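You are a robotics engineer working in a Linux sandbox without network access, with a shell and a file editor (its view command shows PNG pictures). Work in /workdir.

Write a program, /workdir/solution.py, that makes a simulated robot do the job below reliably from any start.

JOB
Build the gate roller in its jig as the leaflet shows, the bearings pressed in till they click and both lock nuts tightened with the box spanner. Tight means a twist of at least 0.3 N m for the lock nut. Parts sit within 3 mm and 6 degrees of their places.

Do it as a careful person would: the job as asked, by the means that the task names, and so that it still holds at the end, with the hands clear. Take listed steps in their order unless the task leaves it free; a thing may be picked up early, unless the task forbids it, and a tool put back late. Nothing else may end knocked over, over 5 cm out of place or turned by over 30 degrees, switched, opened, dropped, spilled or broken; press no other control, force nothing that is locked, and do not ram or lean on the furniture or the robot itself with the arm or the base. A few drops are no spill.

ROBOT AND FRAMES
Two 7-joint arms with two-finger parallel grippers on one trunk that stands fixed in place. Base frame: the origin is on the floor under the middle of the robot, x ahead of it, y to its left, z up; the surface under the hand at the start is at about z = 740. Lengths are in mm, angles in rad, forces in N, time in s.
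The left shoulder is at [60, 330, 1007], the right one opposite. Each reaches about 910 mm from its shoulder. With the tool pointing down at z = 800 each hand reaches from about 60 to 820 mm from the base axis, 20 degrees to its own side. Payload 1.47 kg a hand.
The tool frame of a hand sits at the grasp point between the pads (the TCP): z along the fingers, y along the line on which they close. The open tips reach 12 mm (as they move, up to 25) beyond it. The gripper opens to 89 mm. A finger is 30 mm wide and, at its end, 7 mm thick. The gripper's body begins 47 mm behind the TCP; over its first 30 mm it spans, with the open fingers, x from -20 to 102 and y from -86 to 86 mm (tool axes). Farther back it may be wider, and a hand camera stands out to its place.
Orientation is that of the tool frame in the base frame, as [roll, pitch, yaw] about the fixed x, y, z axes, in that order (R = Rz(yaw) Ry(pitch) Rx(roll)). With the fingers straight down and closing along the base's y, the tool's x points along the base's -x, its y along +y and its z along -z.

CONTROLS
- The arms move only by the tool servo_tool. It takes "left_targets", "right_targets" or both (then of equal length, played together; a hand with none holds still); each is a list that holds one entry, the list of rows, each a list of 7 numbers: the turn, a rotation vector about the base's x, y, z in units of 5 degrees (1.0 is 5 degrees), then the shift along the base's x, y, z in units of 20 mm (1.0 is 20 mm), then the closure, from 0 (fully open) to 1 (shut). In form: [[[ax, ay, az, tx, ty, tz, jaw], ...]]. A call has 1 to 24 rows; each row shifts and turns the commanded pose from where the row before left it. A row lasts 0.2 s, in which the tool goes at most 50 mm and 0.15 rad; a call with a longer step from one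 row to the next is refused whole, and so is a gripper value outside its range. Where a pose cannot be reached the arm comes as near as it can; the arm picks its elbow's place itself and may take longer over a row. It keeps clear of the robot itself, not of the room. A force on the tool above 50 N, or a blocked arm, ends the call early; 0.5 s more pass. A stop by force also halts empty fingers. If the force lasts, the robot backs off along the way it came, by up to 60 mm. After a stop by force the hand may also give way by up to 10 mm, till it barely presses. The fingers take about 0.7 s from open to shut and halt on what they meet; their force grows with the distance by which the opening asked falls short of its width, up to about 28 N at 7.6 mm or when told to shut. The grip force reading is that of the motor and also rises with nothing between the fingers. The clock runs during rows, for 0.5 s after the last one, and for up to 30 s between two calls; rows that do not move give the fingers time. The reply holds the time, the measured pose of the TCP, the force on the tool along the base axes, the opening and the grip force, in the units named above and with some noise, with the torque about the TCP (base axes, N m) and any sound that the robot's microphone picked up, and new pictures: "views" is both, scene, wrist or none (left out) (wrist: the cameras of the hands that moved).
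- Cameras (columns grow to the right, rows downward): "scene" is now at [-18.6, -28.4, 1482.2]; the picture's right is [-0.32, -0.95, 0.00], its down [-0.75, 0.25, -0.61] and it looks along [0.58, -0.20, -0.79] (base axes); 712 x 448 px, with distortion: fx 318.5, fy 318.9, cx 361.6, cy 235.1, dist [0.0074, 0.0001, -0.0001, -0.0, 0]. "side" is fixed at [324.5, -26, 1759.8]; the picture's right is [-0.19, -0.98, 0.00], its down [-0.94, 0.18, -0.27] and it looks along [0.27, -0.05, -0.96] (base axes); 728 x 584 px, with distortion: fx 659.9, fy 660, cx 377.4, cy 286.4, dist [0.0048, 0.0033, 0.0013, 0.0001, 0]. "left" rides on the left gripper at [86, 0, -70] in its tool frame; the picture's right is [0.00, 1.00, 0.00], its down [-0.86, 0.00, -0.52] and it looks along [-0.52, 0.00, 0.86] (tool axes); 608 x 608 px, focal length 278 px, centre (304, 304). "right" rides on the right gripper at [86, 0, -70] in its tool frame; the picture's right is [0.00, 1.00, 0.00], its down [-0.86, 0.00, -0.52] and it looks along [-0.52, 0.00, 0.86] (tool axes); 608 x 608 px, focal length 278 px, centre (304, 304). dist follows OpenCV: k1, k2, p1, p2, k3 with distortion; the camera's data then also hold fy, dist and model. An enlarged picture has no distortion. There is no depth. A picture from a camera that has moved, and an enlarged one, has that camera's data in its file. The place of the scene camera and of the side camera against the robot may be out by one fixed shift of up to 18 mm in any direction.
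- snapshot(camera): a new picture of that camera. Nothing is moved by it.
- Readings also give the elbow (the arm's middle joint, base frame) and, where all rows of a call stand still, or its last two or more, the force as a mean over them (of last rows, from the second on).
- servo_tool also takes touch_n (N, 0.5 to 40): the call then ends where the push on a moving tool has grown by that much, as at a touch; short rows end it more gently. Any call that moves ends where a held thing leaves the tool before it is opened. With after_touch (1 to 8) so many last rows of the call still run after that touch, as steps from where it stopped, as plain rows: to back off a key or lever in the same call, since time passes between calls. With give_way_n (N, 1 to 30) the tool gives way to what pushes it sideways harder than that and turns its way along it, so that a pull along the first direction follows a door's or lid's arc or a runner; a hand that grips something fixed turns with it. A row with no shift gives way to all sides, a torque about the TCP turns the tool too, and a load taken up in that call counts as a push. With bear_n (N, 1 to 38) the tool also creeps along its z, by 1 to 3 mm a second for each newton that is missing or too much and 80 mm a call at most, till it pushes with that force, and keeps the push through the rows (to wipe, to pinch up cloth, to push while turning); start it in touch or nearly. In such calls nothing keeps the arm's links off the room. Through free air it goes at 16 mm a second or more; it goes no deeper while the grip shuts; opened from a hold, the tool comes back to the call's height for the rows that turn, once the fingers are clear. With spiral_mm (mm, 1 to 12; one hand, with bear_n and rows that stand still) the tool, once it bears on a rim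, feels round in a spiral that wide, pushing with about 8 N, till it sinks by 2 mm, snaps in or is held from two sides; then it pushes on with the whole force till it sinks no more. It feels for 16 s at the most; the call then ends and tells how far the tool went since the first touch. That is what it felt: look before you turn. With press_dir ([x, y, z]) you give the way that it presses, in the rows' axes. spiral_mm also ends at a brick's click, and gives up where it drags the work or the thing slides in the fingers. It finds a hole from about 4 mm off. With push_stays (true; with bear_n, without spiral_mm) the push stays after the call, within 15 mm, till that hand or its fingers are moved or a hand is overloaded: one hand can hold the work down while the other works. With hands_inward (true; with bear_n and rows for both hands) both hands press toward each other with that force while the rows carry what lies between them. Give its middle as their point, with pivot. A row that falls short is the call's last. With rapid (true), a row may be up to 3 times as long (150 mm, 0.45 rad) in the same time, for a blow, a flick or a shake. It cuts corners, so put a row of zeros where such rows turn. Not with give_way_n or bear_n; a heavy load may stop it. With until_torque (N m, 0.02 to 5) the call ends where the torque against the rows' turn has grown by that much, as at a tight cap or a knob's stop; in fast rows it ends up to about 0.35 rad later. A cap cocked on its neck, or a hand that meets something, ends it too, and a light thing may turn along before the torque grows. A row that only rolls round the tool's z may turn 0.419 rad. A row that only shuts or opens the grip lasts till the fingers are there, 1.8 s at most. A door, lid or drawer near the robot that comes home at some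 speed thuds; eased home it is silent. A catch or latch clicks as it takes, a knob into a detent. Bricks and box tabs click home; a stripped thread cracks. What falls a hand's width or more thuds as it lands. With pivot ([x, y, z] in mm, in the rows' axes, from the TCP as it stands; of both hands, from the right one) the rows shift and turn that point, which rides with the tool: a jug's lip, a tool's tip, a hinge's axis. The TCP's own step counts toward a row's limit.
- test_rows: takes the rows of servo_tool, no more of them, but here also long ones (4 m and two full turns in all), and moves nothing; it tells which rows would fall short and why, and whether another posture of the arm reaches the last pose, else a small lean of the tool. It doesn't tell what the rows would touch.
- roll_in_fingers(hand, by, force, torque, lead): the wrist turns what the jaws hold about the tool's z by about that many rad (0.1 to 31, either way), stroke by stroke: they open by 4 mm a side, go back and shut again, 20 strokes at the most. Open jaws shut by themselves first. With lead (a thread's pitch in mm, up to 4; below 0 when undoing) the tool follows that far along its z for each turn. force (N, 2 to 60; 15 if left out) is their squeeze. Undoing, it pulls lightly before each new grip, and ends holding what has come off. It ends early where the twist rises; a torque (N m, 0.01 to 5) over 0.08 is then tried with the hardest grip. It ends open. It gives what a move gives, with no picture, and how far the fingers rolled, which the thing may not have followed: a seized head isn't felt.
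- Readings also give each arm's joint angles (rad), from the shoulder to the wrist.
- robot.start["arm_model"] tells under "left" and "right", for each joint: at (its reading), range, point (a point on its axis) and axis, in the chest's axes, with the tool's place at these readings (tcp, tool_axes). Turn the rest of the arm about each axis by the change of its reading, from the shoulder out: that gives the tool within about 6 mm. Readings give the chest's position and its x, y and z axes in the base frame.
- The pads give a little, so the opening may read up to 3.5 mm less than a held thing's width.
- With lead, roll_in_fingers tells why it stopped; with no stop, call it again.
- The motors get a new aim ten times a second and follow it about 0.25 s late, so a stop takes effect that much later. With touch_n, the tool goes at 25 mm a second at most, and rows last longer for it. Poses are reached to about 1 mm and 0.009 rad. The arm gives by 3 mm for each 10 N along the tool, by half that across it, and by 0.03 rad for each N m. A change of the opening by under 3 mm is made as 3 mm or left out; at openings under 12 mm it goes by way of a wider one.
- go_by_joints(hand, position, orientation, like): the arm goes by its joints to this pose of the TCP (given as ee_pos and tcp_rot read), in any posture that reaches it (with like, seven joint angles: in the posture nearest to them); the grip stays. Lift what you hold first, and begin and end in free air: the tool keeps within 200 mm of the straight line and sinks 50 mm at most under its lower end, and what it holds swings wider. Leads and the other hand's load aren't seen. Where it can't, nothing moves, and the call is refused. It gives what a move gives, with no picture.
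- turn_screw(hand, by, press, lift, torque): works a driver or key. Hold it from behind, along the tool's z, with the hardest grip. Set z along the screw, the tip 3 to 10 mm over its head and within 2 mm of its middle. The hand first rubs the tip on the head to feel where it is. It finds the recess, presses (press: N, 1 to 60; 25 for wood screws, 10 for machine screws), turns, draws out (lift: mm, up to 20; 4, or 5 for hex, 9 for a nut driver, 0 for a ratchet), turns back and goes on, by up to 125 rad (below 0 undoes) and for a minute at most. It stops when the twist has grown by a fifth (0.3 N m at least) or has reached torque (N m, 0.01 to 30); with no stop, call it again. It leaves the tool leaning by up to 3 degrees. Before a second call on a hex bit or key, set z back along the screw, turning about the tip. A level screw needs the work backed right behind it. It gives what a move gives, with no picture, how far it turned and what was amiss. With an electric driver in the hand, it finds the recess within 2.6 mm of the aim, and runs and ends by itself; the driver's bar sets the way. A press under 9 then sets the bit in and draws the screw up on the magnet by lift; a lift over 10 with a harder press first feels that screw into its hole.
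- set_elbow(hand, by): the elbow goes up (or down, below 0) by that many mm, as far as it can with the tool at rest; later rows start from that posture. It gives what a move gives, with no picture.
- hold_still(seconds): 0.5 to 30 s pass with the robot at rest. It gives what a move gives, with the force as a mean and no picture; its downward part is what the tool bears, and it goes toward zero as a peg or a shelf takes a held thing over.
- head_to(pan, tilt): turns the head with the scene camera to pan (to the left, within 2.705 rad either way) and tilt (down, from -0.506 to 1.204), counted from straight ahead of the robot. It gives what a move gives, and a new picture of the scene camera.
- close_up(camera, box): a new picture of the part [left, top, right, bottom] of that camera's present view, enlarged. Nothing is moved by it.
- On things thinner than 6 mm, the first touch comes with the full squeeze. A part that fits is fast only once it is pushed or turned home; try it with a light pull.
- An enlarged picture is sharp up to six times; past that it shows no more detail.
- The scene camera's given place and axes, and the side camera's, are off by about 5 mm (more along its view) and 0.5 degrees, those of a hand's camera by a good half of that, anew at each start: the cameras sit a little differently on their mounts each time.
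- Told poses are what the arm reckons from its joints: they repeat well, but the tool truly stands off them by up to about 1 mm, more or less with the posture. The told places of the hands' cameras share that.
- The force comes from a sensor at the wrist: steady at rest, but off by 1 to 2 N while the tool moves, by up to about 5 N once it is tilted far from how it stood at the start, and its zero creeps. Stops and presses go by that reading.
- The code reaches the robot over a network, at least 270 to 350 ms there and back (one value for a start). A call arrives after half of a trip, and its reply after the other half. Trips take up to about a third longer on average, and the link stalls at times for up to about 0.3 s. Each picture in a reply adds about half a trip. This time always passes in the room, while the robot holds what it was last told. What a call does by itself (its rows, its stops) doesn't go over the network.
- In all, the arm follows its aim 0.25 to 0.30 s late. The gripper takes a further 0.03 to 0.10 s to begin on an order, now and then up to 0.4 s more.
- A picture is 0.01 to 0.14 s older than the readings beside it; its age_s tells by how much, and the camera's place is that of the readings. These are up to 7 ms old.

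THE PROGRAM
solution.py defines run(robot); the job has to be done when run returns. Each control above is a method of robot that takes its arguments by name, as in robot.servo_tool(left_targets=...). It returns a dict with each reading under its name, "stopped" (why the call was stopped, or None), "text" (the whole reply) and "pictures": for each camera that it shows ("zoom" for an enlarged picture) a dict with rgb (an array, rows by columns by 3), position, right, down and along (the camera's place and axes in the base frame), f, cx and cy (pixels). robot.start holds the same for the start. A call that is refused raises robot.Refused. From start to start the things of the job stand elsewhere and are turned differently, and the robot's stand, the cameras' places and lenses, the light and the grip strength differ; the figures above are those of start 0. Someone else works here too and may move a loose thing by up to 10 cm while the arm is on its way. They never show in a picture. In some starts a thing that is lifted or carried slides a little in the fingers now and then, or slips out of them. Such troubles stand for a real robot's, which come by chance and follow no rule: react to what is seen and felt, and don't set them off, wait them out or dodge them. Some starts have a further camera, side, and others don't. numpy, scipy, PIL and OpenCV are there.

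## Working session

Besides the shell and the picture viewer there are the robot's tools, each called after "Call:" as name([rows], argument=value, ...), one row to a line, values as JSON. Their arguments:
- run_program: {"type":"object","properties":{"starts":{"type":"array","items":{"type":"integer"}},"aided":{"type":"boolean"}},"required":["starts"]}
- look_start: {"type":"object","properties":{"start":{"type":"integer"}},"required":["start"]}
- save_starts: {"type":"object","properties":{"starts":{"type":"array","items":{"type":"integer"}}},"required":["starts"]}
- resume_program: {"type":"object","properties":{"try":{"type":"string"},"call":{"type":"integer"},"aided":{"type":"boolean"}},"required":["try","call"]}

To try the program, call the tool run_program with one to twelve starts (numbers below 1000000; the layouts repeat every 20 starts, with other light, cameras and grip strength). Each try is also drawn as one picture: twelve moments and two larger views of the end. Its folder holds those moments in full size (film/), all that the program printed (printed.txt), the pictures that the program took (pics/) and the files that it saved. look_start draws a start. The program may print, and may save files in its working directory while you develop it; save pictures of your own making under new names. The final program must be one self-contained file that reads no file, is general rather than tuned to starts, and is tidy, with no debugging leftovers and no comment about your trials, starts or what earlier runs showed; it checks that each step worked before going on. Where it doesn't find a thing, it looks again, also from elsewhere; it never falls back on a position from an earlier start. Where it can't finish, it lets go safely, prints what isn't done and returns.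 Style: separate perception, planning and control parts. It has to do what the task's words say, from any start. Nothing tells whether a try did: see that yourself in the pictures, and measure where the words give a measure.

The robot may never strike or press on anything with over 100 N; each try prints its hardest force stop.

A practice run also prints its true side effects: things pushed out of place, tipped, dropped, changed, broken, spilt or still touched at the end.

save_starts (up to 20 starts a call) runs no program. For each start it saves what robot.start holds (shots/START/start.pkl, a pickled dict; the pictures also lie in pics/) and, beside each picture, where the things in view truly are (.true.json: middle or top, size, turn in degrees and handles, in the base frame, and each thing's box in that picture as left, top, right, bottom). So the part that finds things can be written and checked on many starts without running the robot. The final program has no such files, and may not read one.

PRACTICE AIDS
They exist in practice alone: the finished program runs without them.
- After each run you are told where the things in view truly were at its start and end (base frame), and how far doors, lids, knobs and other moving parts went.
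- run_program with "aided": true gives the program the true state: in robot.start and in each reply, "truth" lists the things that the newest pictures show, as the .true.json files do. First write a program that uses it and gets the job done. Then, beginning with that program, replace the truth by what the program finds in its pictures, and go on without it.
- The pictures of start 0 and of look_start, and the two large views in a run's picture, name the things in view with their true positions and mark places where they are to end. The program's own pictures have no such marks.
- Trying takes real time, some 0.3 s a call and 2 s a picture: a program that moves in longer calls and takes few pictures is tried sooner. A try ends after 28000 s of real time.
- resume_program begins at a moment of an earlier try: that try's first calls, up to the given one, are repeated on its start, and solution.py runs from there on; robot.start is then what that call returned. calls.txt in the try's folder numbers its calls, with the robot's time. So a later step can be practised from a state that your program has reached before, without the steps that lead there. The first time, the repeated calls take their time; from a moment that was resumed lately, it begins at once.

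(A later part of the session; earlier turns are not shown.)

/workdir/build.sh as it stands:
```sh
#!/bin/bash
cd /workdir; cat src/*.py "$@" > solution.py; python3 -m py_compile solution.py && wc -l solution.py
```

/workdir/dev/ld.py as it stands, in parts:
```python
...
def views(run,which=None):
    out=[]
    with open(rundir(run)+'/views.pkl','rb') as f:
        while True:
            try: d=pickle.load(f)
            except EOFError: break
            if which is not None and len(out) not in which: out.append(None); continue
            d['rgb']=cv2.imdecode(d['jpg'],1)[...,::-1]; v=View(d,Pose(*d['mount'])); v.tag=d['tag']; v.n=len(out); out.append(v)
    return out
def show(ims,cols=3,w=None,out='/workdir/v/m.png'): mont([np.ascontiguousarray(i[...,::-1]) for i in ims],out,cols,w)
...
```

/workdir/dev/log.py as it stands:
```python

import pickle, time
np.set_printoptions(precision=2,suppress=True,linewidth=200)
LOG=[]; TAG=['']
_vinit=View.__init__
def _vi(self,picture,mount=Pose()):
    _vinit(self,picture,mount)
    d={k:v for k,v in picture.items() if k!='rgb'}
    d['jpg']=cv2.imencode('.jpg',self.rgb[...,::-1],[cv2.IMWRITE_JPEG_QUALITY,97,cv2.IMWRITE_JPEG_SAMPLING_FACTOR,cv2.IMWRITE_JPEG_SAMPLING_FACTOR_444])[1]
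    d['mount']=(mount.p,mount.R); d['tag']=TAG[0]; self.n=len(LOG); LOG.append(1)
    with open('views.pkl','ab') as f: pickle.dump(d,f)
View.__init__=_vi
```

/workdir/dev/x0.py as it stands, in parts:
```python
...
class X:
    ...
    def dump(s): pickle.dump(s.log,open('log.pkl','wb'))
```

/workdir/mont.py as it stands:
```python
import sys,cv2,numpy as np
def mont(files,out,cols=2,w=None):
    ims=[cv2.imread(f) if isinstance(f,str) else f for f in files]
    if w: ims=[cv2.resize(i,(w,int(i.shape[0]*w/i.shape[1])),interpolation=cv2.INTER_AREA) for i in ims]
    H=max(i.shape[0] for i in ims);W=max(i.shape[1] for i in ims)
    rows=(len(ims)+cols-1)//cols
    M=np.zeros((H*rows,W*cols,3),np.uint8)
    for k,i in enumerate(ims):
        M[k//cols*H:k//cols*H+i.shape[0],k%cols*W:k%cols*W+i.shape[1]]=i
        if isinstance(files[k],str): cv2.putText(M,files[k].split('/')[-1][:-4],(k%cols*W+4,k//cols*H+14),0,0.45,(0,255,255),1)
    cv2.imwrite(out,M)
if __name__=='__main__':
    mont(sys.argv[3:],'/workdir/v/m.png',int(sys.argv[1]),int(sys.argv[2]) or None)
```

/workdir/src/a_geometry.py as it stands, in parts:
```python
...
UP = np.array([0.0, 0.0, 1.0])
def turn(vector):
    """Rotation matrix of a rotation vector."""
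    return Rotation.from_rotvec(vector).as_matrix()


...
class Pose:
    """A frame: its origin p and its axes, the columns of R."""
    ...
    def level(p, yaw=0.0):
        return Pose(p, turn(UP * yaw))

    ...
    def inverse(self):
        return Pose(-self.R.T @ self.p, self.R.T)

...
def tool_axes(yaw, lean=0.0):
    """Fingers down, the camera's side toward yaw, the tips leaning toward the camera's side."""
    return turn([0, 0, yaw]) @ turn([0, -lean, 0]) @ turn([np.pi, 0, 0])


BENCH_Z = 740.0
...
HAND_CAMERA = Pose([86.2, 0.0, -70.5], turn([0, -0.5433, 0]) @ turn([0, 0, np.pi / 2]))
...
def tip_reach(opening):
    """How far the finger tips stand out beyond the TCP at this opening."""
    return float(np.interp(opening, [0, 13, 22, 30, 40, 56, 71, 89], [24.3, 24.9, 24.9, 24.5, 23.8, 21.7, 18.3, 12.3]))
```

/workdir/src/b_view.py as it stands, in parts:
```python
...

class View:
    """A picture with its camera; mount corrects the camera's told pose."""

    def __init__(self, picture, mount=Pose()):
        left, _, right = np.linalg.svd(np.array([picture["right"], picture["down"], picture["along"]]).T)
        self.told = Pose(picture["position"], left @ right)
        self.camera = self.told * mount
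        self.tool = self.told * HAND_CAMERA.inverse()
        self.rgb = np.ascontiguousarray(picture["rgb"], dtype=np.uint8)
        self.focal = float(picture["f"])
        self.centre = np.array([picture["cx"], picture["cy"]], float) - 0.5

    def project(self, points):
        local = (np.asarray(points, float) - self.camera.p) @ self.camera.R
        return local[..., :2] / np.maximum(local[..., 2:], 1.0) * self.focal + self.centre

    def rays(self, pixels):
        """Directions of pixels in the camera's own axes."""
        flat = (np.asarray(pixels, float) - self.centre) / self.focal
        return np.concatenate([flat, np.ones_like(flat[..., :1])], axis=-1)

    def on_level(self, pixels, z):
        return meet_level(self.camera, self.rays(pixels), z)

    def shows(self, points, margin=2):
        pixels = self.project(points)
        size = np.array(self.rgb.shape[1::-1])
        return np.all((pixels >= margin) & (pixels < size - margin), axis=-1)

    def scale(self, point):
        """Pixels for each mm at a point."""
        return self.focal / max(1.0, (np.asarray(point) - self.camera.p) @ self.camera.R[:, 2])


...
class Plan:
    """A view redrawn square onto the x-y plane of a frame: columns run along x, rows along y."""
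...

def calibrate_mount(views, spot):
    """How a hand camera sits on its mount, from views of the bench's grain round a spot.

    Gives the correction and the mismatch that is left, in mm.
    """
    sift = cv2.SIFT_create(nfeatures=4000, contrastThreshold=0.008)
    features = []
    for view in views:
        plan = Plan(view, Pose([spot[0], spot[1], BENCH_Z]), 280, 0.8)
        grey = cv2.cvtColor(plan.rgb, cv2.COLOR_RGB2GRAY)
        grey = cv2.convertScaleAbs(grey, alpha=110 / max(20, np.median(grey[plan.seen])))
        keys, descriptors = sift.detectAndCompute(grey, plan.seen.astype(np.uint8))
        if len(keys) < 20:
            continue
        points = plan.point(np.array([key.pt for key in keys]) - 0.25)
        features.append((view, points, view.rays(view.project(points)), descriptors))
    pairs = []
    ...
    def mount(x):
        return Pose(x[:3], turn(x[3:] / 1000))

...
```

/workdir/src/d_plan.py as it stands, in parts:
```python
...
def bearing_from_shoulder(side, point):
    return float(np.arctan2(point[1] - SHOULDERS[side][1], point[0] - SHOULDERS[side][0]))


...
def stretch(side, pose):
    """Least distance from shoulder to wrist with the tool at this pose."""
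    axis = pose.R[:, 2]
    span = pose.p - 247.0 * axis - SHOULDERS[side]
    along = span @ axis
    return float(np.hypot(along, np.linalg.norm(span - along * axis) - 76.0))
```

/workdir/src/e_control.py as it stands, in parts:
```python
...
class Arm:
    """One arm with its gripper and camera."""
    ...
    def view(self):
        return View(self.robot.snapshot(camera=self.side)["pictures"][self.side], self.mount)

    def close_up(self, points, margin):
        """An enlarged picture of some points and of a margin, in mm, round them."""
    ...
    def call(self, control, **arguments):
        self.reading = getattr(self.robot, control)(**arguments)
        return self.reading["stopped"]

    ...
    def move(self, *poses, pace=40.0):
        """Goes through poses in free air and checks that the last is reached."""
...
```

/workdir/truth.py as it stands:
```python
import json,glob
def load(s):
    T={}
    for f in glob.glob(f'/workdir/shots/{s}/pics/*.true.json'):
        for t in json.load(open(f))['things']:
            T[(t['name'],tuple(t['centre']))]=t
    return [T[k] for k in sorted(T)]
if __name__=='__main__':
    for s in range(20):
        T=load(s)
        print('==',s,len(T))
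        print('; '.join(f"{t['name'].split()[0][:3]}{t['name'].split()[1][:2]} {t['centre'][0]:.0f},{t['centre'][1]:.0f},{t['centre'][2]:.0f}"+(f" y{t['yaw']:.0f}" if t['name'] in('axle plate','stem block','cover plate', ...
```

View /workdir/v/m.png

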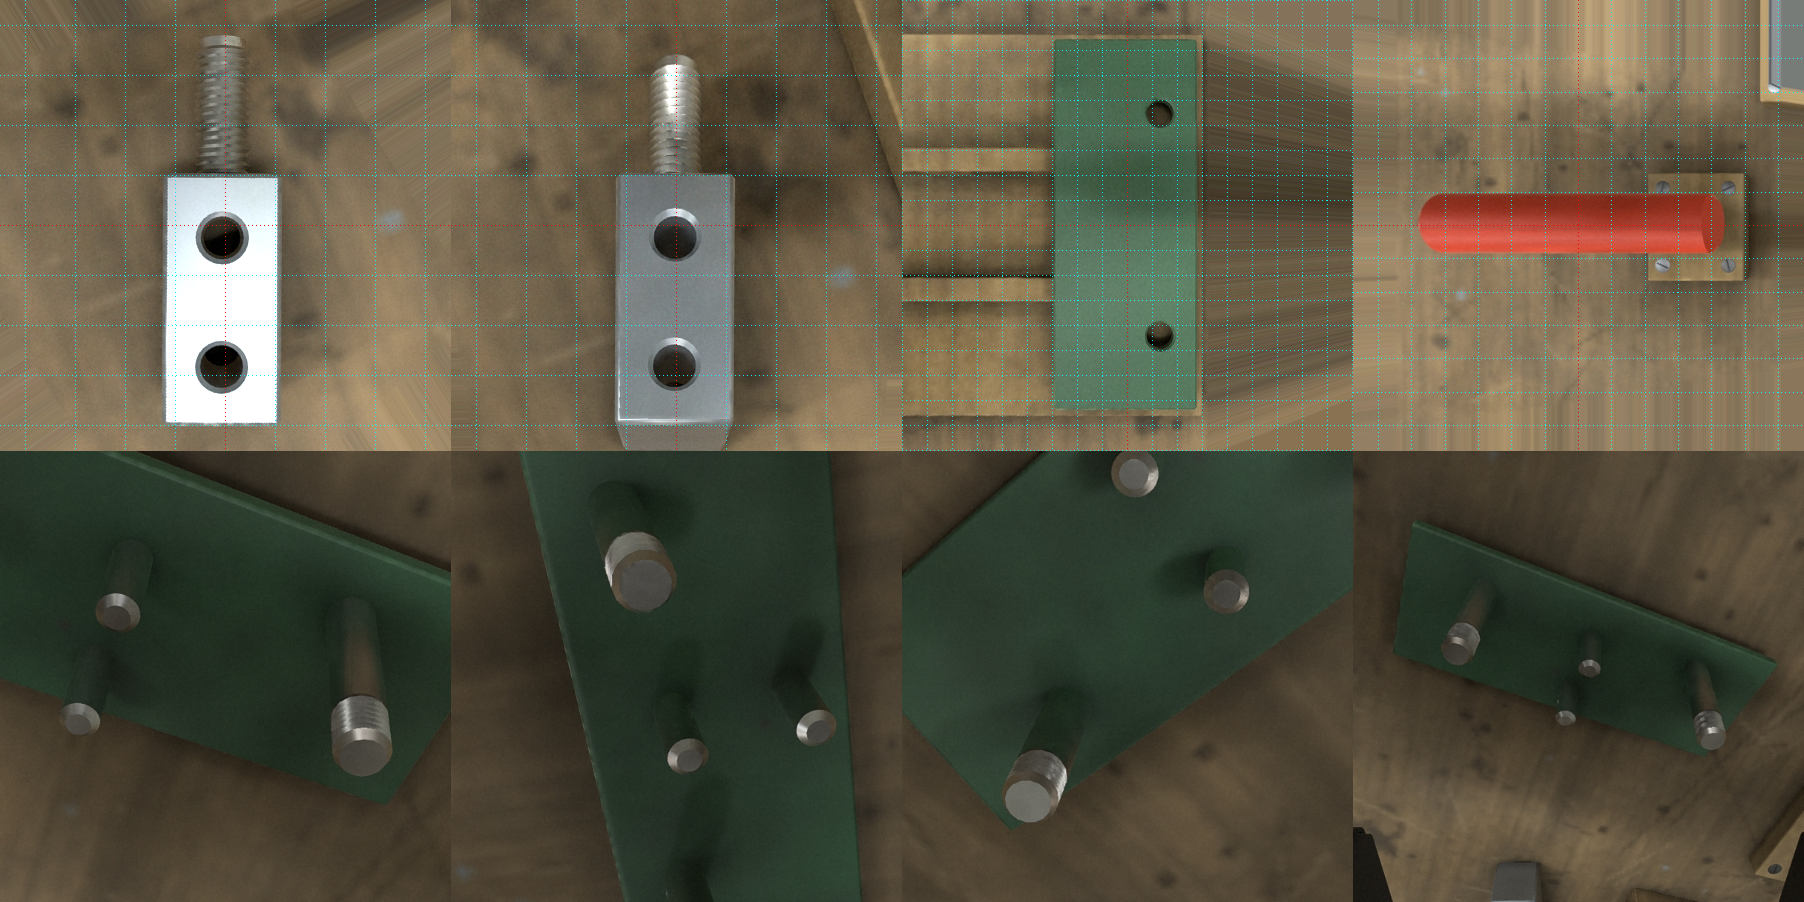

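```bash
cd /workdir; cat >> src/a_geometry.py <<'E'

def gripper_boxes(opening):
    """The fingers, their links and the gripper's body as (low, high) corners in the tool frame."""
    inner, tip = opening / 2, tip_reach(opening)
    boxes = [([-38, -60, -150], [38, 60, -52])]
    for side in (-1, 1):
        for half, thick, start, end in ((15, 7, 0, 46), (9, 14, 14, 46), (15, 18, 37, 52), (15, 32, 47, 62), (15, 46, 57, 80)):
            ys = sorted((side * inner, side * (inner + thick)))
            boxes.append(([-half, ys[0], tip - end], [half, ys[1], tip - start]))
    return np.array(boxes, float)


class Edges:
    """Points on a part's edges, in its own frame.

    Each has a tangent, two face normals of which at least one must look toward
    the camera for the edge to show, and a group name.
    """

    def __init__(self, points, tangents, faces=(UP, UP), group=""):
        self.points, self.tangents = np.array(points, float), np.array(tangents, float)
        self.faces = np.stack([np.broadcast_to(face, self.points.shape) for face in faces])
        self.groups = np.broadcast_to(group, len(self.points))

    def __add__(self, other):
        return Edges(np.vstack([self.points, other.points]), np.vstack([self.tangents, other.tangents]),
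                     np.hstack([self.faces, other.faces]), np.concatenate([self.groups, other.groups]))

    def only(self, *groups):
        keep = np.isin(self.groups, groups)
        return Edges(self.points[keep], self.tangents[keep], self.faces[:, keep], self.groups[keep])

    @staticmethod
    def circle(radius, centre=(0, 0, 0), count=48, slope=0.0, group=""):
        """A level circle; slope tilts the face beside it outward (above 0) or inward."""
        angles = (np.arange(count) + 0.5) * 2 * np.pi / count
        outward = np.column_stack([np.cos(angles), np.sin(angles), np.zeros(count)])
        face = UP + slope * outward
        return Edges(centre + radius * outward, np.cross(UP, outward), (face, face), group)

    @staticmethod
    def polygon(corners, z=0.0, spacing=3.0, lower=False, group=""):
        """A level outline, counter-clockwise; a lower one shows only where its side does."""
        corners = np.column_stack([corners, np.full(len(corners), z)])
        points, tangents = [], []
        for start, end in zip(corners, np.roll(corners, -1, axis=0)):
            length = np.linalg.norm(end - start)
            count = max(2, int(length / spacing))
            points.append(start + np.outer((np.arange(count) + 0.5) / count, end - start))
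            tangents.append(np.tile((end - start) / length, (count, 1)))
        points, tangents = np.vstack(points), np.vstack(tangents)
        side = np.cross(tangents, UP)
        return Edges(points, tangents, (side, side if lower else UP), group)


def rectangle(x0, x1, y0, y1):
    return np.array([[x0, y0], [x1, y0], [x1, y1], [x0, y1]], float)

E
python3 - <<'E'
import re
p='/workdir/src/b_view.py'; s=open(p).read()
s=s.replace('''    def __init__(self, picture, mount=Pose()):
''','''    def __init__(self, picture, mount, opening):
        self.opening = opening
''')
s=s.replace('''    def scale(self, point):''','''    def hidden_by_gripper(self, points):
        to_tool = self.tool.inverse()
        eye = to_tool(self.camera.p)
        spans = (to_tool(points) - eye)[:, None, None] + 1e-9
        shares = (gripper_boxes(self.opening) - eye) / spans
        enter, leave = shares.min(axis=2).max(axis=2), shares.max(axis=2).min(axis=2)
        return np.any((enter < leave) & (enter < 1.0) & (leave > 0.0), axis=1)

    def scale(self, point):''')
s+='''
class Fit:
    """A part's pose, and how well each of its edges that shows was met (0 to 1)."""

    def __init__(self, pose, support=np.zeros(0), groups=np.zeros(0, str)):
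        self.pose, self.support, self.groups = pose, support, groups

    def score(self, *groups):
        support = self.support[np.isin(self.groups, groups)] if groups else self.support
        return float(support.sum() / max(len(support), 12))


def edge_candidates(view, edges, pose, reach, keep=6):
    """Looks across each model edge for edges of the picture.

    Gives, in mm across the edge: how each point moves with the pose's six
    numbers, and the candidates' offsets; then their strengths and the groups.
    """
    points = pose(edges.points)
    facing = np.einsum("fni,ni->fn", edges.faces @ pose.R.T, view.camera.p - points).max(axis=0) > 0
    shown = facing & view.shows(points) & ~view.hidden_by_gripper(points)
    if not shown.any():
        return np.zeros((0, 6)), np.zeros((0, keep)), np.zeros((0, keep)), edges.groups[shown]
    points, scale = points[shown], view.scale(pose.p)
    pixels = view.project(points)
    along = view.project(points + 0.01 * edges.tangents[shown] @ pose.R.T) - pixels
    across = along[:, ::-1] * [1, -1] / np.linalg.norm(along, axis=1, keepdims=True)
    slopes = np.column_stack([np.sum((view.project(points + 0.01 * axis) - pixels) * across, axis=1)
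                              for axis in pose.R.T]) / (0.01 * scale)
    motion = np.hstack([slopes, np.cross(edges.points[shown], slopes)])

    span = int(reach * scale) + keep
    lines = (pixels[:, None] + np.arange(-span, span + 1)[:, None] * across[:, None]).astype(np.float32)
    profile = np.mean([cv2.remap(view.tones, lines + (across[:, None, ::-1] * [side, -side]).astype(np.float32), None,
                                 cv2.INTER_LINEAR, borderMode=cv2.BORDER_REPLICATE) for side in (-1.5, 0, 1.5)], axis=0)
    change = np.linalg.norm(profile[:, 2:] - profile[:, :-2], axis=2)
    before, here, after = change[:, :-2], change[:, 1:-1], change[:, 2:]
    strength = np.where((here >= before) & (here > after), here ** 2 / (here ** 2 + 0.09 ** 2), 0.0)
    offsets = np.arange(2 - span, span - 1) + np.clip((after - before) / (2 * (2 * here - before - after) + 1e-9), -1, 1)
    best = np.argsort(-strength * np.exp(-0.5 * (offsets / span) ** 2), axis=1)[:, :keep]
    return (motion, np.take_along_axis(offsets, best, 1) / scale, np.take_along_axis(strength, best, 1),
            edges.groups[shown])


def fit_edges(views, edges, pose, doubt, starts=60):
    """Moves a model from a guessed pose onto the edges that the views show.

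    doubt tells how far the guess may be off: along the model's x, y, z, and about them.
    """
    doubt = np.maximum(np.array(doubt, float), 1e-5)
    fine = max(0.14, 0.8 / max(view.scale(pose.p) for view in views))
    lever = np.linalg.norm(edges.points, axis=1).mean()
    reach = max(doubt[:3].max(), lever * doubt[3:].max() / 2, 2 * fine)
    chance = np.random.default_rng(0)
    moved, support, groups = np.zeros(6), np.zeros(0), np.zeros(0, str)
    for share in (1.0, 0.3, 0.08):
        found = [edge_candidates(view, edges, pose, max(2.5 * reach * share, 4 * fine)) for view in views]
        motion, offsets, strength, groups = (np.concatenate(each) for each in zip(*found))
        if len(motion) < 8:
            return Fit(pose)
        changes = chance.normal(size=(max(1, int(starts * share)), 6)) * doubt * share
        changes[0] = 0
        for blur in np.geomspace(max(fine, 0.5 * reach * share), fine, 10).tolist() + [fine] * 2:
            pull = strength * np.exp(-0.5 * ((offsets - (changes @ motion.T)[..., None]) / blur) ** 2)
            targets, weights = offsets[np.arange(len(offsets)), pull.argmax(axis=2)], pull.max(axis=2)
            leash = (3 * blur / doubt) ** 2
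            weighted = motion.T * weights[:, None]
            changes = np.linalg.solve(weighted @ motion + np.diag(leash),
                                      weighted @ targets[..., None] - (leash * moved)[:, None])[..., 0]
        winner = np.argmax(weights.mean(axis=1) - 0.004 * (((changes + moved) / doubt) ** 2).sum(axis=1))
        pose = pose * Pose(changes[winner, :3], turn(changes[winner, 3:]))
        moved, support = moved + changes[winner], weights[winner]
    return Fit(pose, support, groups)

'''
s=s.replace('''        self.focal = float''','''        self.tones = tones_of(self.rgb)
        self.focal = float''')
s=s.replace('''class View:''','''def tones_of(rgb):
    """Smoothed logarithm of a picture, in which an edge is as strong in dim light as in bright."""
    return np.log(cv2.GaussianBlur(rgb.astype(np.float32), (0, 0), 0.8) + 15)


class View:''')
open(p,'w').write(s)
p='/workdir/src/e_control.py'; s=open(p).read()
s=s.replace('], self.mount)','], self.mount, self.opening)'); open(p,'w').write(s)
p='/workdir/dev/log.py'; s=open(p).read()
s=s.replace('mount=Pose()):','mount,opening):').replace('_vinit(self,picture,mount)','_vinit(self,picture,mount,opening)').replace("d['tag']=TAG[0];","d['tag']=TAG[0]; d['opening']=opening;"); open(p,'w').write(s)
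p='/workdir/dev/ld.py'; s=open(p).read()
s=s.replace("Pose(*d['mount']))","Pose(*d['mount']),d.get('opening',88.8))")
s+='''
def draw(v,edges,pose,im=None,col=(0,255,255),gain=1.4):
    if im is None: im=np.clip(v.rgb*gain,0,255).astype(np.uint8)
    for p in v.project(pose(edges.points)):
        if abs(p).max()<2000: cv2.circle(im,tuple(np.round(p*16).astype(int).tolist()),16,col,-1,cv2.LINE_AA,4)
    return im
'''
open(p,'w').write(s)
E
cd dev; cat > m4.py <<'E'
from ld import *
import time
V=views(5)
C=Edges.circle
rect=rectangle(-75,75,-29,29)
pl=Edges.polygon(rect,-0.3)+Edges.polygon(rect,-4.7,lower=True)
t=time.time()
f=fit_edges(V[43:47],pl,Pose.level([500,246,750],0),[6,6,6,.15,.1,.05]); print(f.pose.p,np.degrees([f.pose.yaw,f.pose.tilt]),f.score(),time.time()-t)
P=f.pose
for c,h,ax in (([0,29,0],[70,0],1),([0,-29,0],[70,0],1),([75,0,0],[0,25],0),([-75,0,0],[0,25],0)):
    e=Edges(np.outer(np.linspace(-1,1,30),[*h,0]),np.tile([*np.sign(h),0],(30,1)))
    print([ P.inverse()(fit_edges([v],e,P*Pose(c),[ax==0,ax==1,0,0,0,0]).pose.p)[ax].round(2).item() for v in V[43:47]])
def tri(obs):
    A=np.zeros((3,3));b=np.zeros(3)
    for n,u,v in obs:
        d=V[n].camera.R@V[n].rays(np.array([u,v])*608/451); d/=np.linalg.norm(d); M=np.eye(3)-np.outer(d,d); A+=M;b+=M@V[n].camera.p
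    return np.linalg.solve(A,b)
def best(vs,guess,R,rs,d=(.7,.7,.7,0,0,0)):
    o=[(fit_edges(vs,C(r),Pose(guess,R),d),r) for r in rs]; f,r=max(o,key=lambda a:a[0].score()); return f.pose.p,round(r,2),round(f.score(),2)
for obs,rs in ((((47,361,751-451),(48,646-451,583-451),(49,1028-902,800-451)),np.arange(3.3,4.4,.1)),(((47,117,616-451),(48,686-451,759-451),(49,1227-902,594-451)),np.arange(2,3,.1)),(((47,78,721-451),(48,817-451,730-451),(49,1134-902,474-451)),np.arange(2,3,.1))):
    g=tri(obs); p,r,s=best(V[47:50],g,P.R,rs); print(P.inverse()(g),P.inverse()(p),r,s)
    p,r,s=best(V[47:50],g-P.R[:,2]*1.3,P.R,rs+1.3); print('   ',P.inverse()(p),r,s)
I=np.eye(3)
print('jig hole',best(V[22:25],[643,-45,766],I,np.arange(9.4,10.6,.1)))
print('screw',best(V[22:25],[672,-104,752.3],I,np.arange(3.3,4.4,.1)),best(V[22:25],[588,-104,752.3],I,np.arange(3.3,4.4,.1)))
for y in (-45,45): print('cover hole',best(V[50:53],[774,240+y,769],I,np.arange(5.2,6.4,.1)))
for r,z in ((27,758),(16.2,758),(15.2,757),(12.5,749),(12.5,740)): print('wheel',best(V[18:22],[691.3,-178.7,z],I,np.arange(r-.5,r+.51,.1),(.3,.3,1,0,0,0)))
for r,z in ((10.2,749),(11,748.2),(6.15,749),(5.35,748.2)): print('spacer',best(V[10:14],[532.4,-198.9,z],I,np.arange(r-.3,r+.31,.1),(.3,.3,.3,0,0,0)))
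for r,z in ((14.35,749),(12.45,749),(8.07,749),(6,749),(5.35,748.3)): print('bearing',best(V[14:18],[450.6,-80.4,z],I,np.arange(r-.3,r+.31,.1),(.3,.3,.3,0,0,0)))
for r,z in ((7.2,770.2),(5.3,770.2)): print('nut',best(V[27:31],[770.4,-249.8,z],I,np.arange(r-.3,r+.31,.1),(.3,.3,.5,0,0,0)))
B=Pose.level([522,73,767.4],np.radians(20))
for y in (2.5,28.5):
  for r,z in ((5.3,0),(4.4,-1)): p,r,s=best(V[39:43],B([-.5,y,z]),I,np.arange(r-.3,r+.31,.1)); print('block',B.inverse()(p),r,s)
show([draw(v,pl,P) for v in V[43:47]]+[v.rgb for v in V[22:24]],3,450)
E
python3 m4.py
```

```text
[500.27 246.39 747.84] [-2.31  6.47] 0.5393808424013417 0.08948612213134766
[29.2, 28.76, 29.04, 28.67]
[-28.82, -29.01, -29.05, -28.61]
[75.14, 74.19, 74.99, 75.0]
[-74.95, -74.86, -74.73, -75.24]
[45.05 11.07 45.05] [45.   11.19 46.27] 4.0 0.54
    [45.18 10.97 44.44] 5.0 0.56
[ 0.28  8.42 23.8 ] [ 0.22  8.21 24.27] 2.5 0.55
    [ 0.3   8.14 22.53] 4.0 0.58
[  0.17 -17.64  22.13] [  0.17 -17.65  22.97] 2.5 0.61
    [  0.23 -17.88  21.22] 4.0 0.56
jig hole (array([644.69, -44.71, 766.32]), np.float64(10.3), 0.63)
screw (array([ 672.7 , -103.63,  752.38]), np.float64(3.8), 0.77) (array([ 588.77, -103.59,  752.43]), np.float64(3.7), 0.81)
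cover hole (array([774.15, 195.31, 768.97]), np.float64(5.5), 0.71)
cover hole (array([774.09, 283.95, 768.84]), np.float64(5.3), 0.63)
wheel (array([ 691.27, -178.61,  758.21]), np.float64(26.9), 0.69)
wheel (array([ 691.27, -178.63,  758.21]), np.float64(16.2), 0.68)
wheel (array([ 691.28, -178.62,  757.1 ]), np.float64(15.2), 0.71)
wheel (array([ 691.24, -178.56,  748.37]), np.float64(12.0), 0.63)
wheel (array([ 691.33, -178.5 ,  740.63]), np.float64(12.1), 0.5)
spacer (array([ 532.32, -198.91,  749.15]), np.float64(10.2), 0.73)
spacer (array([ 532.31, -198.93,  748.23]), np.float64(11.0), 0.75)
spacer (array([ 532.33, -198.93,  749.17]), np.float64(6.15), 0.71)
spacer (array([ 532.28, -198.94,  748.19]), np.float64(5.35), 0.76)
bearing (array([450.69, -80.35, 749.29]), np.float64(14.25), 0.73)
bearing (array([450.7 , -80.34, 749.27]), np.float64(12.35), 0.79)
bearing (array([450.7 , -80.34, 749.28]), np.float64(7.97), 0.78)
bearing (array([450.68, -80.36, 749.33]), np.float64(5.9), 0.72)
bearing (array([450.74, -80.18, 748.42]), np.float64(5.35), 0.73)
nut (array([ 770.59, -249.76,  769.78]), np.float64(7.2), 0.62)
nut (array([ 770.68, -249.7 ,  769.71]), np.float64(5.3), 0.71)
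block [-0.29  1.78 -0.22] 5.3 0.62
block [-0.31  1.82 -1.25] 4.2 0.78
block [-0.45 27.68 -0.26] 5.3 0.55
block [-0.44 27.69 -1.28] 4.2 0.72
```

```bash
cd /workdir
python3 - <<'E'
p='/workdir/src/b_view.py'; s=open(p).read()
s=s.replace("def calibrate_mount(views, spot):","def calibrate_mount(views):").replace("from views of the bench's grain round a spot.","from overlapping views of the bench's grain.")
s=s.replace("Plan(view, Pose([spot[0], spot[1], BENCH_Z]), 280, 0.8)","Plan(view, Pose(view.foot(BENCH_Z)), 300, 0.8)")
s=s.replace('''    def shows(self''','''    def foot(self, z):
        """The middle of what the view shows well at this level."""
        return (self.on_level(self.centre, z) + [*self.camera.p[:2], z]) / 2

    def shows(self''')
open(p,'w').write(s)
E
cat > dev/e2.py <<'E'
SURVEY=((470,420,950,0,0),(690,400,950,0,.45),(690,110,950,0,.45),(600,230,930,0,0),(520,150,930,-1.9,0),(470,70,930,0,0),(540,150,930,1.9,0))
def home(arm):
    sg=1 if arm.side=='left' else -1
    arm.move(Pose([430,sg*420,1000],tool_axes(0)))
def run(robot):
    t0=time.time()
    A={s:Arm(robot,s) for s in ('left','right')}
    for s,sg in (('right',-1),('left',1)):
        try: A[s].call('go_by_joints',hand=s,position=[430,sg*420,1000],orientation=[np.pi,0,0],like=[0,-0.3,0,2.2,0,1.2,0])
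        except robot.Refused as e: print('REFUSED',e)
    for a in A.values():
        sg=1 if a.side=='left' else -1; vs=[]; TAG[0]='survey'
        for x,y,z,yaw,lean in SURVEY:
            p=Pose([x,y*sg,z],tool_axes(yaw*sg,lean)); a.move(p,p,p); vs.append(a.view())
        a.mount,e=calibrate_mount(vs); print(a.side,HAND_CAMERA.R@a.mount.p,Rotation.from_matrix(a.mount.R).as_rotvec()*1000,e)
        home(a)
    T={}
    for c in ('scene','left','right'):
        for t in robot.snapshot(camera=c)['truth']: T[t['name'],tuple(t['centre'])]=t
    pickle.dump((list(T.values()),{s:(a.mount.p,a.mount.R) for s,a in A.items()}),open('truth.pkl','wb'))
    for a in A.values():
        for t in sorted(T.values(),key=lambda t:t['centre'][1]):
            p=np.array(t['centre'])
            if (p[1]>0)!=(a.side=='left'): continue
            big='plate' in t['name']
            for off in ((-50,50) if big or t['name']=='lock nut' else (0,)):
              yaw=bearing_from_shoulder(a.side,p)
              for lean in (0,.15,.3,.45,.6):
                R=tool_axes(yaw,lean); cam=p+turn(UP*yaw)@[10,off,200 if big else 165]
                g=Pose(cam-R@HAND_CAMERA.p,R)
                if stretch(a.side,g)<630: break
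              up=lambda q:Pose([*q.p[:2],max(q.p[2],900)],q.R)
              if a.side=='left' and g.p[1]>250: g=up(g)
              try: a.move(up(a.pose),up(g),g,g)
              except Trouble as e: print(e)
              TAG[0]=t; a.close_up(p,max(t['size'])/2+14)
        home(a)
    print('real',time.time()-t0)
E
./build.sh dev/log.py dev/e2.py
```

```text
535 solution.py
```

Call:
run_program(starts=[100,101,102,104,107,110,113,117], aided=true)

```text
start 100: the program ran to its end; ended at 140 s after 73 calls; force stops 0; side effects: none; picture: runs/006_start100/film.png
truly, at the start (base frame, mm): axle plate middle [522.0, 20.0, 780.0], turned -40.0 degrees; stem block middle [546.0, 145.0, 754.0], turned -76.0 degrees; cover plate middle [725.0, 240.0, 766.0], turned -91.0 degrees; grooved wheel middle [537.0, -4.0, 749.0], turned 123.0 degrees; brass spacer middle [679.0, -312.0, 744.0], turned -115.0 degrees; brass spacer middle [592.0, -400.0, 744.0], turned 17.0 degrees; grooved wheel middle [738.0, -101.0, 749.0], turned -93.0 degrees; brass spacer middle [826.0, -99.0, 744.0], turned -172.0 degrees; brass spacer middle [629.0, -191.0, 744.0], turned -102.0 degrees; ball bearing middle [487.0, -314.0, 744.0], turned 168.0 degrees; lock nut middle [764.0, -215.0, 760.0], turned -95.0 degrees; ball bearing middle [536.0, -194.0, 744.0], turned 123.0 degrees; lock nut middle [770.0, -250.0, 764.0], turned -90.0 degrees; box spanner middle [600.0, 390.0, 808.0], turned 0.0 degrees
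truly, at the end (base frame, mm): axle plate middle [522.0, 20.0, 780.0], turned -40.0 degrees; stem block middle [546.0, 145.0, 754.0], turned -76.0 degrees; cover plate middle [725.0, 240.0, 766.0], turned -91.0 degrees; grooved wheel middle [537.0, -4.0, 749.0], turned 123.0 degrees; brass spacer middle [679.0, -312.0, 744.0], turned -115.0 degrees; brass spacer middle [592.0, -400.0, 744.0], turned 17.0 degrees; grooved wheel middle [738.0, -101.0, 749.0], turned -93.0 degrees; brass spacer middle [826.0, -99.0, 744.0], turned -172.0 degrees; brass spacer middle [629.0, -191.0, 744.0], turned -102.0 degrees; ball bearing middle [487.0, -314.0, 744.0], turned 168.0 degrees; lock nut middle [764.0, -215.0, 760.0], turned -95.0 degrees; ball bearing middle [536.0, -194.0, 744.0], turned 123.0 degrees; lock nut middle [770.0, -250.0, 764.0], turned -90.0 degrees; box spanner middle [600.0, 390.0, 808.0], turned 0.0 degrees
left [ 1.91 -3.1  -0.67] [-2.05 -5.91  1.72] 0.4838801426725752
right [ 0.18 -1.06 -2.37] [ 0.82 -3.13 -0.01] 0.26985081080010787
real 176.73192524909973

start 101: the program ran to its end; ended at 144 s after 73 calls; force stops 0; side effects: none; picture: runs/006_start101/film.png
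truly, at the start (base frame, mm): axle plate middle [662.0, 48.0, 770.0], turned -97.0 degrees; stem block middle [483.0, 407.0, 754.0], turned 21.0 degrees; cover plate middle [706.0, 337.0, 766.0], turned -90.0 degrees; grooved wheel middle [789.0, -211.0, 749.0], turned 112.0 degrees; brass spacer middle [486.0, 210.0, 744.0], turned -4.0 degrees; brass spacer middle [540.0, -86.0, 744.0], turned 148.0 degrees; grooved wheel middle [760.0, 108.0, 749.0], turned 152.0 degrees; brass spacer middle [367.0, 88.0, 744.0], turned -174.0 degrees; brass spacer middle [613.0, -232.0, 744.0], turned -51.0 degrees; ball bearing middle [425.0, -81.0, 744.0], turned 14.0 degrees; lock nut middle [732.0, -117.0, 756.0], turned -95.0 degrees; ball bearing middle [536.0, -257.0, 744.0], turned 142.0 degrees; lock nut middle [720.0, -150.0, 764.0], turned -90.0 degrees; box spanner middle [550.0, 490.0, 808.0], turned 0.0 degrees
truly, at the end (base frame, mm): axle plate middle [662.0, 48.0, 770.0], turned -97.0 degrees; stem block middle [483.0, 407.0, 754.0], turned 21.0 degrees; cover plate middle [706.0, 337.0, 766.0], turned -90.0 degrees; grooved wheel middle [789.0, -211.0, 749.0], turned 112.0 degrees; brass spacer middle [486.0, 210.0, 744.0], turned -4.0 degrees; brass spacer middle [540.0, -86.0, 744.0], turned 148.0 degrees; grooved wheel middle [760.0, 108.0, 749.0], turned 152.0 degrees; brass spacer middle [367.0, 88.0, 744.0], turned -174.0 degrees; brass spacer middle [613.0, -232.0, 744.0], turned -51.0 degrees; ball bearing middle [425.0, -81.0, 744.0], turned 14.0 degrees; lock nut middle [732.0, -117.0, 756.0], turned -95.0 degrees; ball bearing middle [536.0, -257.0, 744.0], turned 142.0 degrees; lock nut middle [720.0, -150.0, 764.0], turned -90.0 degrees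; box spanner middle [550.0, 490.0, 808.0], turned 0.0 degrees
left [-3.95 -1.36  4.61] [-4.25 -2.63 -2.07] 0.24092139218264208
right [-5.38  1.59  6.03] [ 1.57 -0.55  1.52] 0.32400826841146113
real 181.76788711547852

start 102: the program ran to its end; ended at 135 s after 73 calls; force stops 0; side effects: none; picture: runs/006_start102/film.png
truly, at the start (base frame, mm): axle plate middle [618.0, 390.0, 785.0], turned -90.0 degrees; stem block middle [444.0, 347.0, 754.0], turned -44.0 degrees; cover plate middle [709.0, 388.0, 766.0], turned -90.0 degrees; grooved wheel middle [458.0, 254.0, 749.0], turned 114.0 degrees; brass spacer middle [582.0, -44.0, 744.0], turned 44.0 degrees; brass spacer middle [614.0, -100.0, 744.0], turned 128.0 degrees; grooved wheel middle [499.0, -230.0, 749.0], turned 155.0 degrees; brass spacer middle [478.0, 46.0, 744.0], turned -62.0 degrees; brass spacer middle [651.0, -30.0, 744.0], turned -116.0 degrees; ball bearing middle [365.0, 142.0, 744.0], turned 137.0 degrees; lock nut middle [720.0, -50.0, 764.0], turned -90.0 degrees; ball bearing middle [632.0, -194.0, 744.0], turned 147.0 degrees; lock nut middle [728.0, -84.0, 756.0], turned -87.0 degrees; box spanner middle [550.0, 540.0, 808.0], turned 0.0 degrees
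truly, at the end (base frame, mm): axle plate middle [618.0, 390.0, 785.0], turned -90.0 degrees; stem block middle [444.0, 347.0, 754.0], turned -44.0 degrees; cover plate middle [709.0, 388.0, 766.0], turned -90.0 degrees; grooved wheel middle [458.0, 254.0, 749.0], turned 114.0 degrees; brass spacer middle [582.0, -44.0, 744.0], turned 44.0 degrees; brass spacer middle [614.0, -100.0, 744.0], turned 128.0 degrees; grooved wheel middle [499.0, -230.0, 749.0], turned 155.0 degrees; brass spacer middle [478.0, 46.0, 744.0], turned -62.0 degrees; brass spacer middle [651.0, -30.0, 744.0], turned -116.0 degrees; ball bearing middle [365.0, 142.0, 744.0], turned 137.0 degrees; lock nut middle [720.0, -50.0, 764.0], turned -90.0 degrees; ball bearing middle [632.0, -194.0, 744.0], turned 147.0 degrees; lock nut middle [728.0, -84.0, 756.0], turned -87.0 degrees; box spanner middle [550.0, 540.0, 808.0], turned 0.0 degrees
left [ 1.95  2.89 -3.54] [-1.79  3.34 -0.87] 0.5396212993908165
right [ 1.09 -5.83 -7.51] [ 2.39  1.87 -5.91] 0.5016614969339415
real 191.61911988258362

start 104: the program ran to its end; ended at 143 s after 73 calls; force stops 0; side effects: none; picture: runs/006_start104/film.png
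truly, at the start (base frame, mm): axle plate middle [746.0, -23.0, 771.0], turned 58.0 degrees; stem block middle [445.0, 73.0, 754.0], turned -49.0 degrees; cover plate middle [711.0, 240.0, 766.0], turned -90.0 degrees; grooved wheel middle [703.0, 8.0, 749.0], turned 16.0 degrees; brass spacer middle [665.0, -151.0, 744.0], turned 36.0 degrees; brass spacer middle [422.0, -139.0, 744.0], turned -2.0 degrees; grooved wheel middle [441.0, -55.0, 749.0], turned -90.0 degrees; brass spacer middle [733.0, -333.0, 744.0], turned 171.0 degrees; brass spacer middle [525.0, -274.0, 744.0], turned 72.0 degrees; ball bearing middle [619.0, -301.0, 744.0], turned -15.0 degrees; lock nut middle [718.0, -217.0, 756.0], turned -87.0 degrees; ball bearing middle [763.0, -133.0, 744.0], turned -135.0 degrees; lock nut middle [720.0, -250.0, 764.0], turned -90.0 degrees; box spanner middle [550.0, 390.0, 808.0], turned 0.0 degrees
truly, at the end (base frame, mm): axle plate middle [746.0, -23.0, 771.0], turned 58.0 degrees; stem block middle [445.0, 73.0, 754.0], turned -49.0 degrees; cover plate middle [711.0, 240.0, 766.0], turned -90.0 degrees; grooved wheel middle [703.0, 8.0, 749.0], turned 16.0 degrees; brass spacer middle [665.0, -151.0, 744.0], turned 36.0 degrees; brass spacer middle [422.0, -139.0, 744.0], turned -2.0 degrees; grooved wheel middle [441.0, -55.0, 749.0], turned -90.0 degrees; brass spacer middle [733.0, -333.0, 744.0], turned 171.0 degrees; brass spacer middle [525.0, -274.0, 744.0], turned 72.0 degrees; ball bearing middle [619.0, -301.0, 744.0], turned -15.0 degrees; lock nut middle [718.0, -217.0, 756.0], turned -87.0 degrees; ball bearing middle [763.0, -133.0, 744.0], turned -135.0 degrees; lock nut middle [720.0, -250.0, 764.0], turned -90.0 degrees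; box spanner middle [550.0, 390.0, 808.0], turned 0.0 degrees
left [-0.72  0.58 -0.24] [2.47 5.65 7.56] 0.30868204689153345
right [-0.59 -0.28  2.21] [-6.59  5.65 -0.82] 0.3516142033335683
real 178.84759092330933

start 107: the program ran to its end; ended at 138 s after 73 calls; force stops 0; side effects: none; picture: runs/006_start107/film.png
truly, at the start (base frame, mm): axle plate middle [545.0, 248.0, 776.0], turned -19.0 degrees; stem block middle [466.0, 56.0, 754.0], turned 91.0 degrees; cover plate middle [700.0, 188.0, 766.0], turned -93.0 degrees; grooved wheel middle [397.0, -32.0, 749.0], turned -107.0 degrees; brass spacer middle [537.0, -206.0, 744.0], turned -156.0 degrees; brass spacer middle [741.0, -120.0, 744.0], turned 158.0 degrees; grooved wheel middle [686.0, -50.0, 749.0], turned -106.0 degrees; brass spacer middle [419.0, -352.0, 744.0], turned -103.0 degrees; brass spacer middle [471.0, -328.0, 744.0], turned -140.0 degrees; ball bearing middle [563.0, -479.0, 744.0], turned 88.0 degrees; lock nut middle [720.0, -250.0, 764.0], turned -90.0 degrees; ball bearing middle [775.0, -425.0, 744.0], turned -133.0 degrees; lock nut middle [720.0, -300.0, 764.0], turned -90.0 degrees; box spanner middle [550.0, 340.0, 808.0], turned 0.0 degrees
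truly, at the end (base frame, mm): axle plate middle [545.0, 248.0, 776.0], turned -19.0 degrees; stem block middle [466.0, 56.0, 754.0], turned 91.0 degrees; cover plate middle [700.0, 188.0, 766.0], turned -93.0 degrees; grooved wheel middle [397.0, -32.0, 749.0], turned -107.0 degrees; brass spacer middle [537.0, -206.0, 744.0], turned -156.0 degrees; brass spacer middle [741.0, -120.0, 744.0], turned 158.0 degrees; grooved wheel middle [686.0, -50.0, 749.0], turned -106.0 degrees; brass spacer middle [419.0, -352.0, 744.0], turned -103.0 degrees; brass spacer middle [471.0, -328.0, 744.0], turned -140.0 degrees; ball bearing middle [563.0, -479.0, 744.0], turned 88.0 degrees; lock nut middle [720.0, -250.0, 764.0], turned -90.0 degrees; ball bearing middle [775.0, -425.0, 744.0], turned -133.0 degrees; lock nut middle [720.0, -300.0, 764.0], turned -90.0 degrees; box spanner middle [550.0, 340.0, 808.0], turned 0.0 degrees
left [-3.83  2.02  1.96] [ 1.5   1.27 -2.73] 0.38039291633228345
right [ 3.22  1.73 -0.88] [-3.68  5.72 -4.6 ] 0.3634323362427665
real 187.16605234146118

start 110: the program ran to its end; ended at 147 s after 71 calls; force stops 0; side effects: none; picture: runs/006_start110/film.png
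truly, at the start (base frame, mm): axle plate middle [684.0, 212.0, 769.0], turned 107.0 degrees; stem block middle [477.0, 304.0, 754.0], turned -50.0 degrees; cover plate middle [703.0, 392.0, 766.0], turned -88.0 degrees; grooved wheel middle [444.0, 101.0, 749.0], turned -175.0 degrees; brass spacer middle [479.0, -138.0, 744.0], turned 60.0 degrees; brass spacer middle [568.0, -94.0, 744.0], turned -3.0 degrees; grooved wheel middle [743.0, -243.0, 749.0], turned -96.0 degrees; brass spacer middle [778.0, -43.0, 744.0], turned -118.0 degrees; ball bearing middle [633.0, -68.0, 744.0], turned -104.0 degrees; lock nut middle [729.0, -66.0, 756.0], turned -92.0 degrees; ball bearing middle [874.0, -88.0, 744.0], turned 74.0 degrees; lock nut middle [720.0, -100.0, 764.0], turned -90.0 degrees; box spanner middle [550.0, 540.0, 808.0], turned 0.0 degrees
truly, at the end (base frame, mm): axle plate middle [684.0, 212.0, 769.0], turned 107.0 degrees; stem block middle [477.0, 304.0, 754.0], turned -50.0 degrees; cover plate middle [703.0, 392.0, 766.0], turned -88.0 degrees; grooved wheel middle [444.0, 101.0, 749.0], turned -175.0 degrees; brass spacer middle [479.0, -138.0, 744.0], turned 60.0 degrees; brass spacer middle [568.0, -94.0, 744.0], turned -3.0 degrees; grooved wheel middle [743.0, -243.0, 749.0], turned -96.0 degrees; brass spacer middle [778.0, -43.0, 744.0], turned -118.0 degrees; ball bearing middle [633.0, -68.0, 744.0], turned -104.0 degrees; lock nut middle [729.0, -66.0, 756.0], turned -92.0 degrees; ball bearing middle [874.0, -88.0, 744.0], turned 74.0 degrees; lock nut middle [720.0, -100.0, 764.0], turned -90.0 degrees; box spanner middle [550.0, 540.0, 808.0], turned 0.0 degrees
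left [2.08 1.64 0.93] [-3.11 -0.86  2.  ] 0.23834201535163402
right [-2.03  0.32  3.46] [-1.7  -1.48  1.54] 0.1914108805909649
real 196.23725819587708

start 113: the program ran to its end; ended at 143 s after 73 calls; force stops 0; side effects: none; picture: runs/006_start113/film.png
truly, at the start (base frame, mm): axle plate middle [487.0, 227.0, 766.0], turned -94.0 degrees; stem block middle [850.0, 106.0, 754.0], turned -13.0 degrees; cover plate middle [761.0, 190.0, 766.0], turned -90.0 degrees; grooved wheel middle [759.0, -33.0, 749.0], turned -30.0 degrees; brass spacer middle [792.0, -112.0, 744.0], turned 154.0 degrees; brass spacer middle [649.0, -307.0, 744.0], turned 51.0 degrees; grooved wheel middle [718.0, -506.0, 749.0], turned 39.0 degrees; brass spacer middle [602.0, -289.0, 744.0], turned 103.0 degrees; brass spacer middle [478.0, 8.0, 744.0], turned -120.0 degrees; ball bearing middle [710.0, -188.0, 744.0], turned 121.0 degrees; lock nut middle [770.0, -250.0, 764.0], turned -90.0 degrees; ball bearing middle [380.0, -140.0, 744.0], turned 72.0 degrees; lock nut middle [769.0, -286.0, 760.0], turned -89.0 degrees; box spanner middle [600.0, 340.0, 808.0], turned 0.0 degrees
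truly, at the end (base frame, mm): axle plate middle [487.0, 227.0, 766.0], turned -94.0 degrees; stem block middle [850.0, 106.0, 754.0], turned -13.0 degrees; cover plate middle [761.0, 190.0, 766.0], turned -90.0 degrees; grooved wheel middle [759.0, -33.0, 749.0], turned -30.0 degrees; brass spacer middle [792.0, -112.0, 744.0], turned 154.0 degrees; brass spacer middle [649.0, -307.0, 744.0], turned 51.0 degrees; grooved wheel middle [718.0, -506.0, 749.0], turned 39.0 degrees; brass spacer middle [602.0, -289.0, 744.0], turned 103.0 degrees; brass spacer middle [478.0, 8.0, 744.0], turned -120.0 degrees; ball bearing middle [710.0, -188.0, 744.0], turned 121.0 degrees; lock nut middle [770.0, -250.0, 764.0], turned -90.0 degrees; ball bearing middle [380.0, -140.0, 744.0], turned 72.0 degrees; lock nut middle [769.0, -286.0, 760.0], turned -89.0 degrees; box spanner middle [600.0, 340.0, 808.0], turned 0.0 degrees
left [ 2.91  0.52 -2.46] [-4.6   0.37  2.03] 0.3083946148776775
right [-6.41 -1.98  6.13] [-4.35  0.97  1.98] 0.27524305095923296
real 171.13607358932495

start 117: the program ran to its end; ended at 141 s after 73 calls; force stops 0; side effects: none; picture: runs/006_start117/film.png
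truly, at the start (base frame, mm): axle plate middle [727.0, 153.0, 766.0], turned -107.0 degrees; stem block middle [833.0, 259.0, 754.0], turned -3.0 degrees; cover plate middle [687.0, 339.0, 766.0], turned -86.0 degrees; grooved wheel middle [592.0, -58.0, 749.0], turned -86.0 degrees; brass spacer middle [411.0, 115.0, 744.0], turned -180.0 degrees; brass spacer middle [678.0, 19.0, 744.0], turned -175.0 degrees; grooved wheel middle [747.0, 38.0, 749.0], turned -161.0 degrees; brass spacer middle [661.0, 164.0, 744.0], turned 167.0 degrees; brass spacer middle [453.0, -24.0, 744.0], turned -135.0 degrees; ball bearing middle [452.0, -126.0, 744.0], turned 74.0 degrees; lock nut middle [720.0, -100.0, 764.0], turned -90.0 degrees; ball bearing middle [456.0, -188.0, 744.0], turned -79.0 degrees; lock nut middle [720.0, -150.0, 764.0], turned -90.0 degrees; box spanner middle [550.0, 490.0, 808.0], turned 0.0 degrees
truly, at the end (base frame, mm): axle plate middle [727.0, 153.0, 766.0], turned -107.0 degrees; stem block middle [833.0, 259.0, 754.0], turned -3.0 degrees; cover plate middle [687.0, 339.0, 766.0], turned -86.0 degrees; grooved wheel middle [592.0, -58.0, 749.0], turned -86.0 degrees; brass spacer middle [411.0, 115.0, 744.0], turned -180.0 degrees; brass spacer middle [678.0, 19.0, 744.0], turned -175.0 degrees; grooved wheel middle [747.0, 38.0, 749.0], turned -161.0 degrees; brass spacer middle [661.0, 164.0, 744.0], turned 167.0 degrees; brass spacer middle [453.0, -24.0, 744.0], turned -135.0 degrees; ball bearing middle [452.0, -126.0, 744.0], turned 74.0 degrees; lock nut middle [720.0, -100.0, 764.0], turned -90.0 degrees; ball bearing middle [456.0, -188.0, 744.0], turned -79.0 degrees; lock nut middle [720.0, -150.0, 764.0], turned -90.0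 degrees; box spanner middle [550.0, 490.0, 808.0], turned 0.0 degrees
left [-0.01  4.06  2.19] [-1.58  1.38  1.95] 0.24560139165532036
right [-1.27  2.21  3.34] [ 1.24 -0.94  0.21] 0.2871563941169484
real 198.34939694404602
```

```bash
df -h /workdir | tail -1; du -sh /workdir/runs
```

```text
/dev/vda        252G  1.9G   80G   3% /
343M	/workdir/runs
```

```bash
cd /workdir/dev; cat > m5.py <<'E'
from ld import *
ims=[]
for s in (100,101,104,110,113,117):
    V=views(f'/workdir/runs/006_start{s}')
    if s in (110,113,117): ims+=[V[2].rgb,V[9].rgb]
    if s in (100,101,104): ims+=[v.rgb for v in V[14:] if v.tag['name']=='axle plate'][:1]
    if s in (100,113,104): ims+=[v.rgb for v in V[14:] if v.tag['name']=='lock nut' and v.tag['centre'][2]<763]
show(ims,5,340)
E
python3 m5.py
```

```text
(no output)
```

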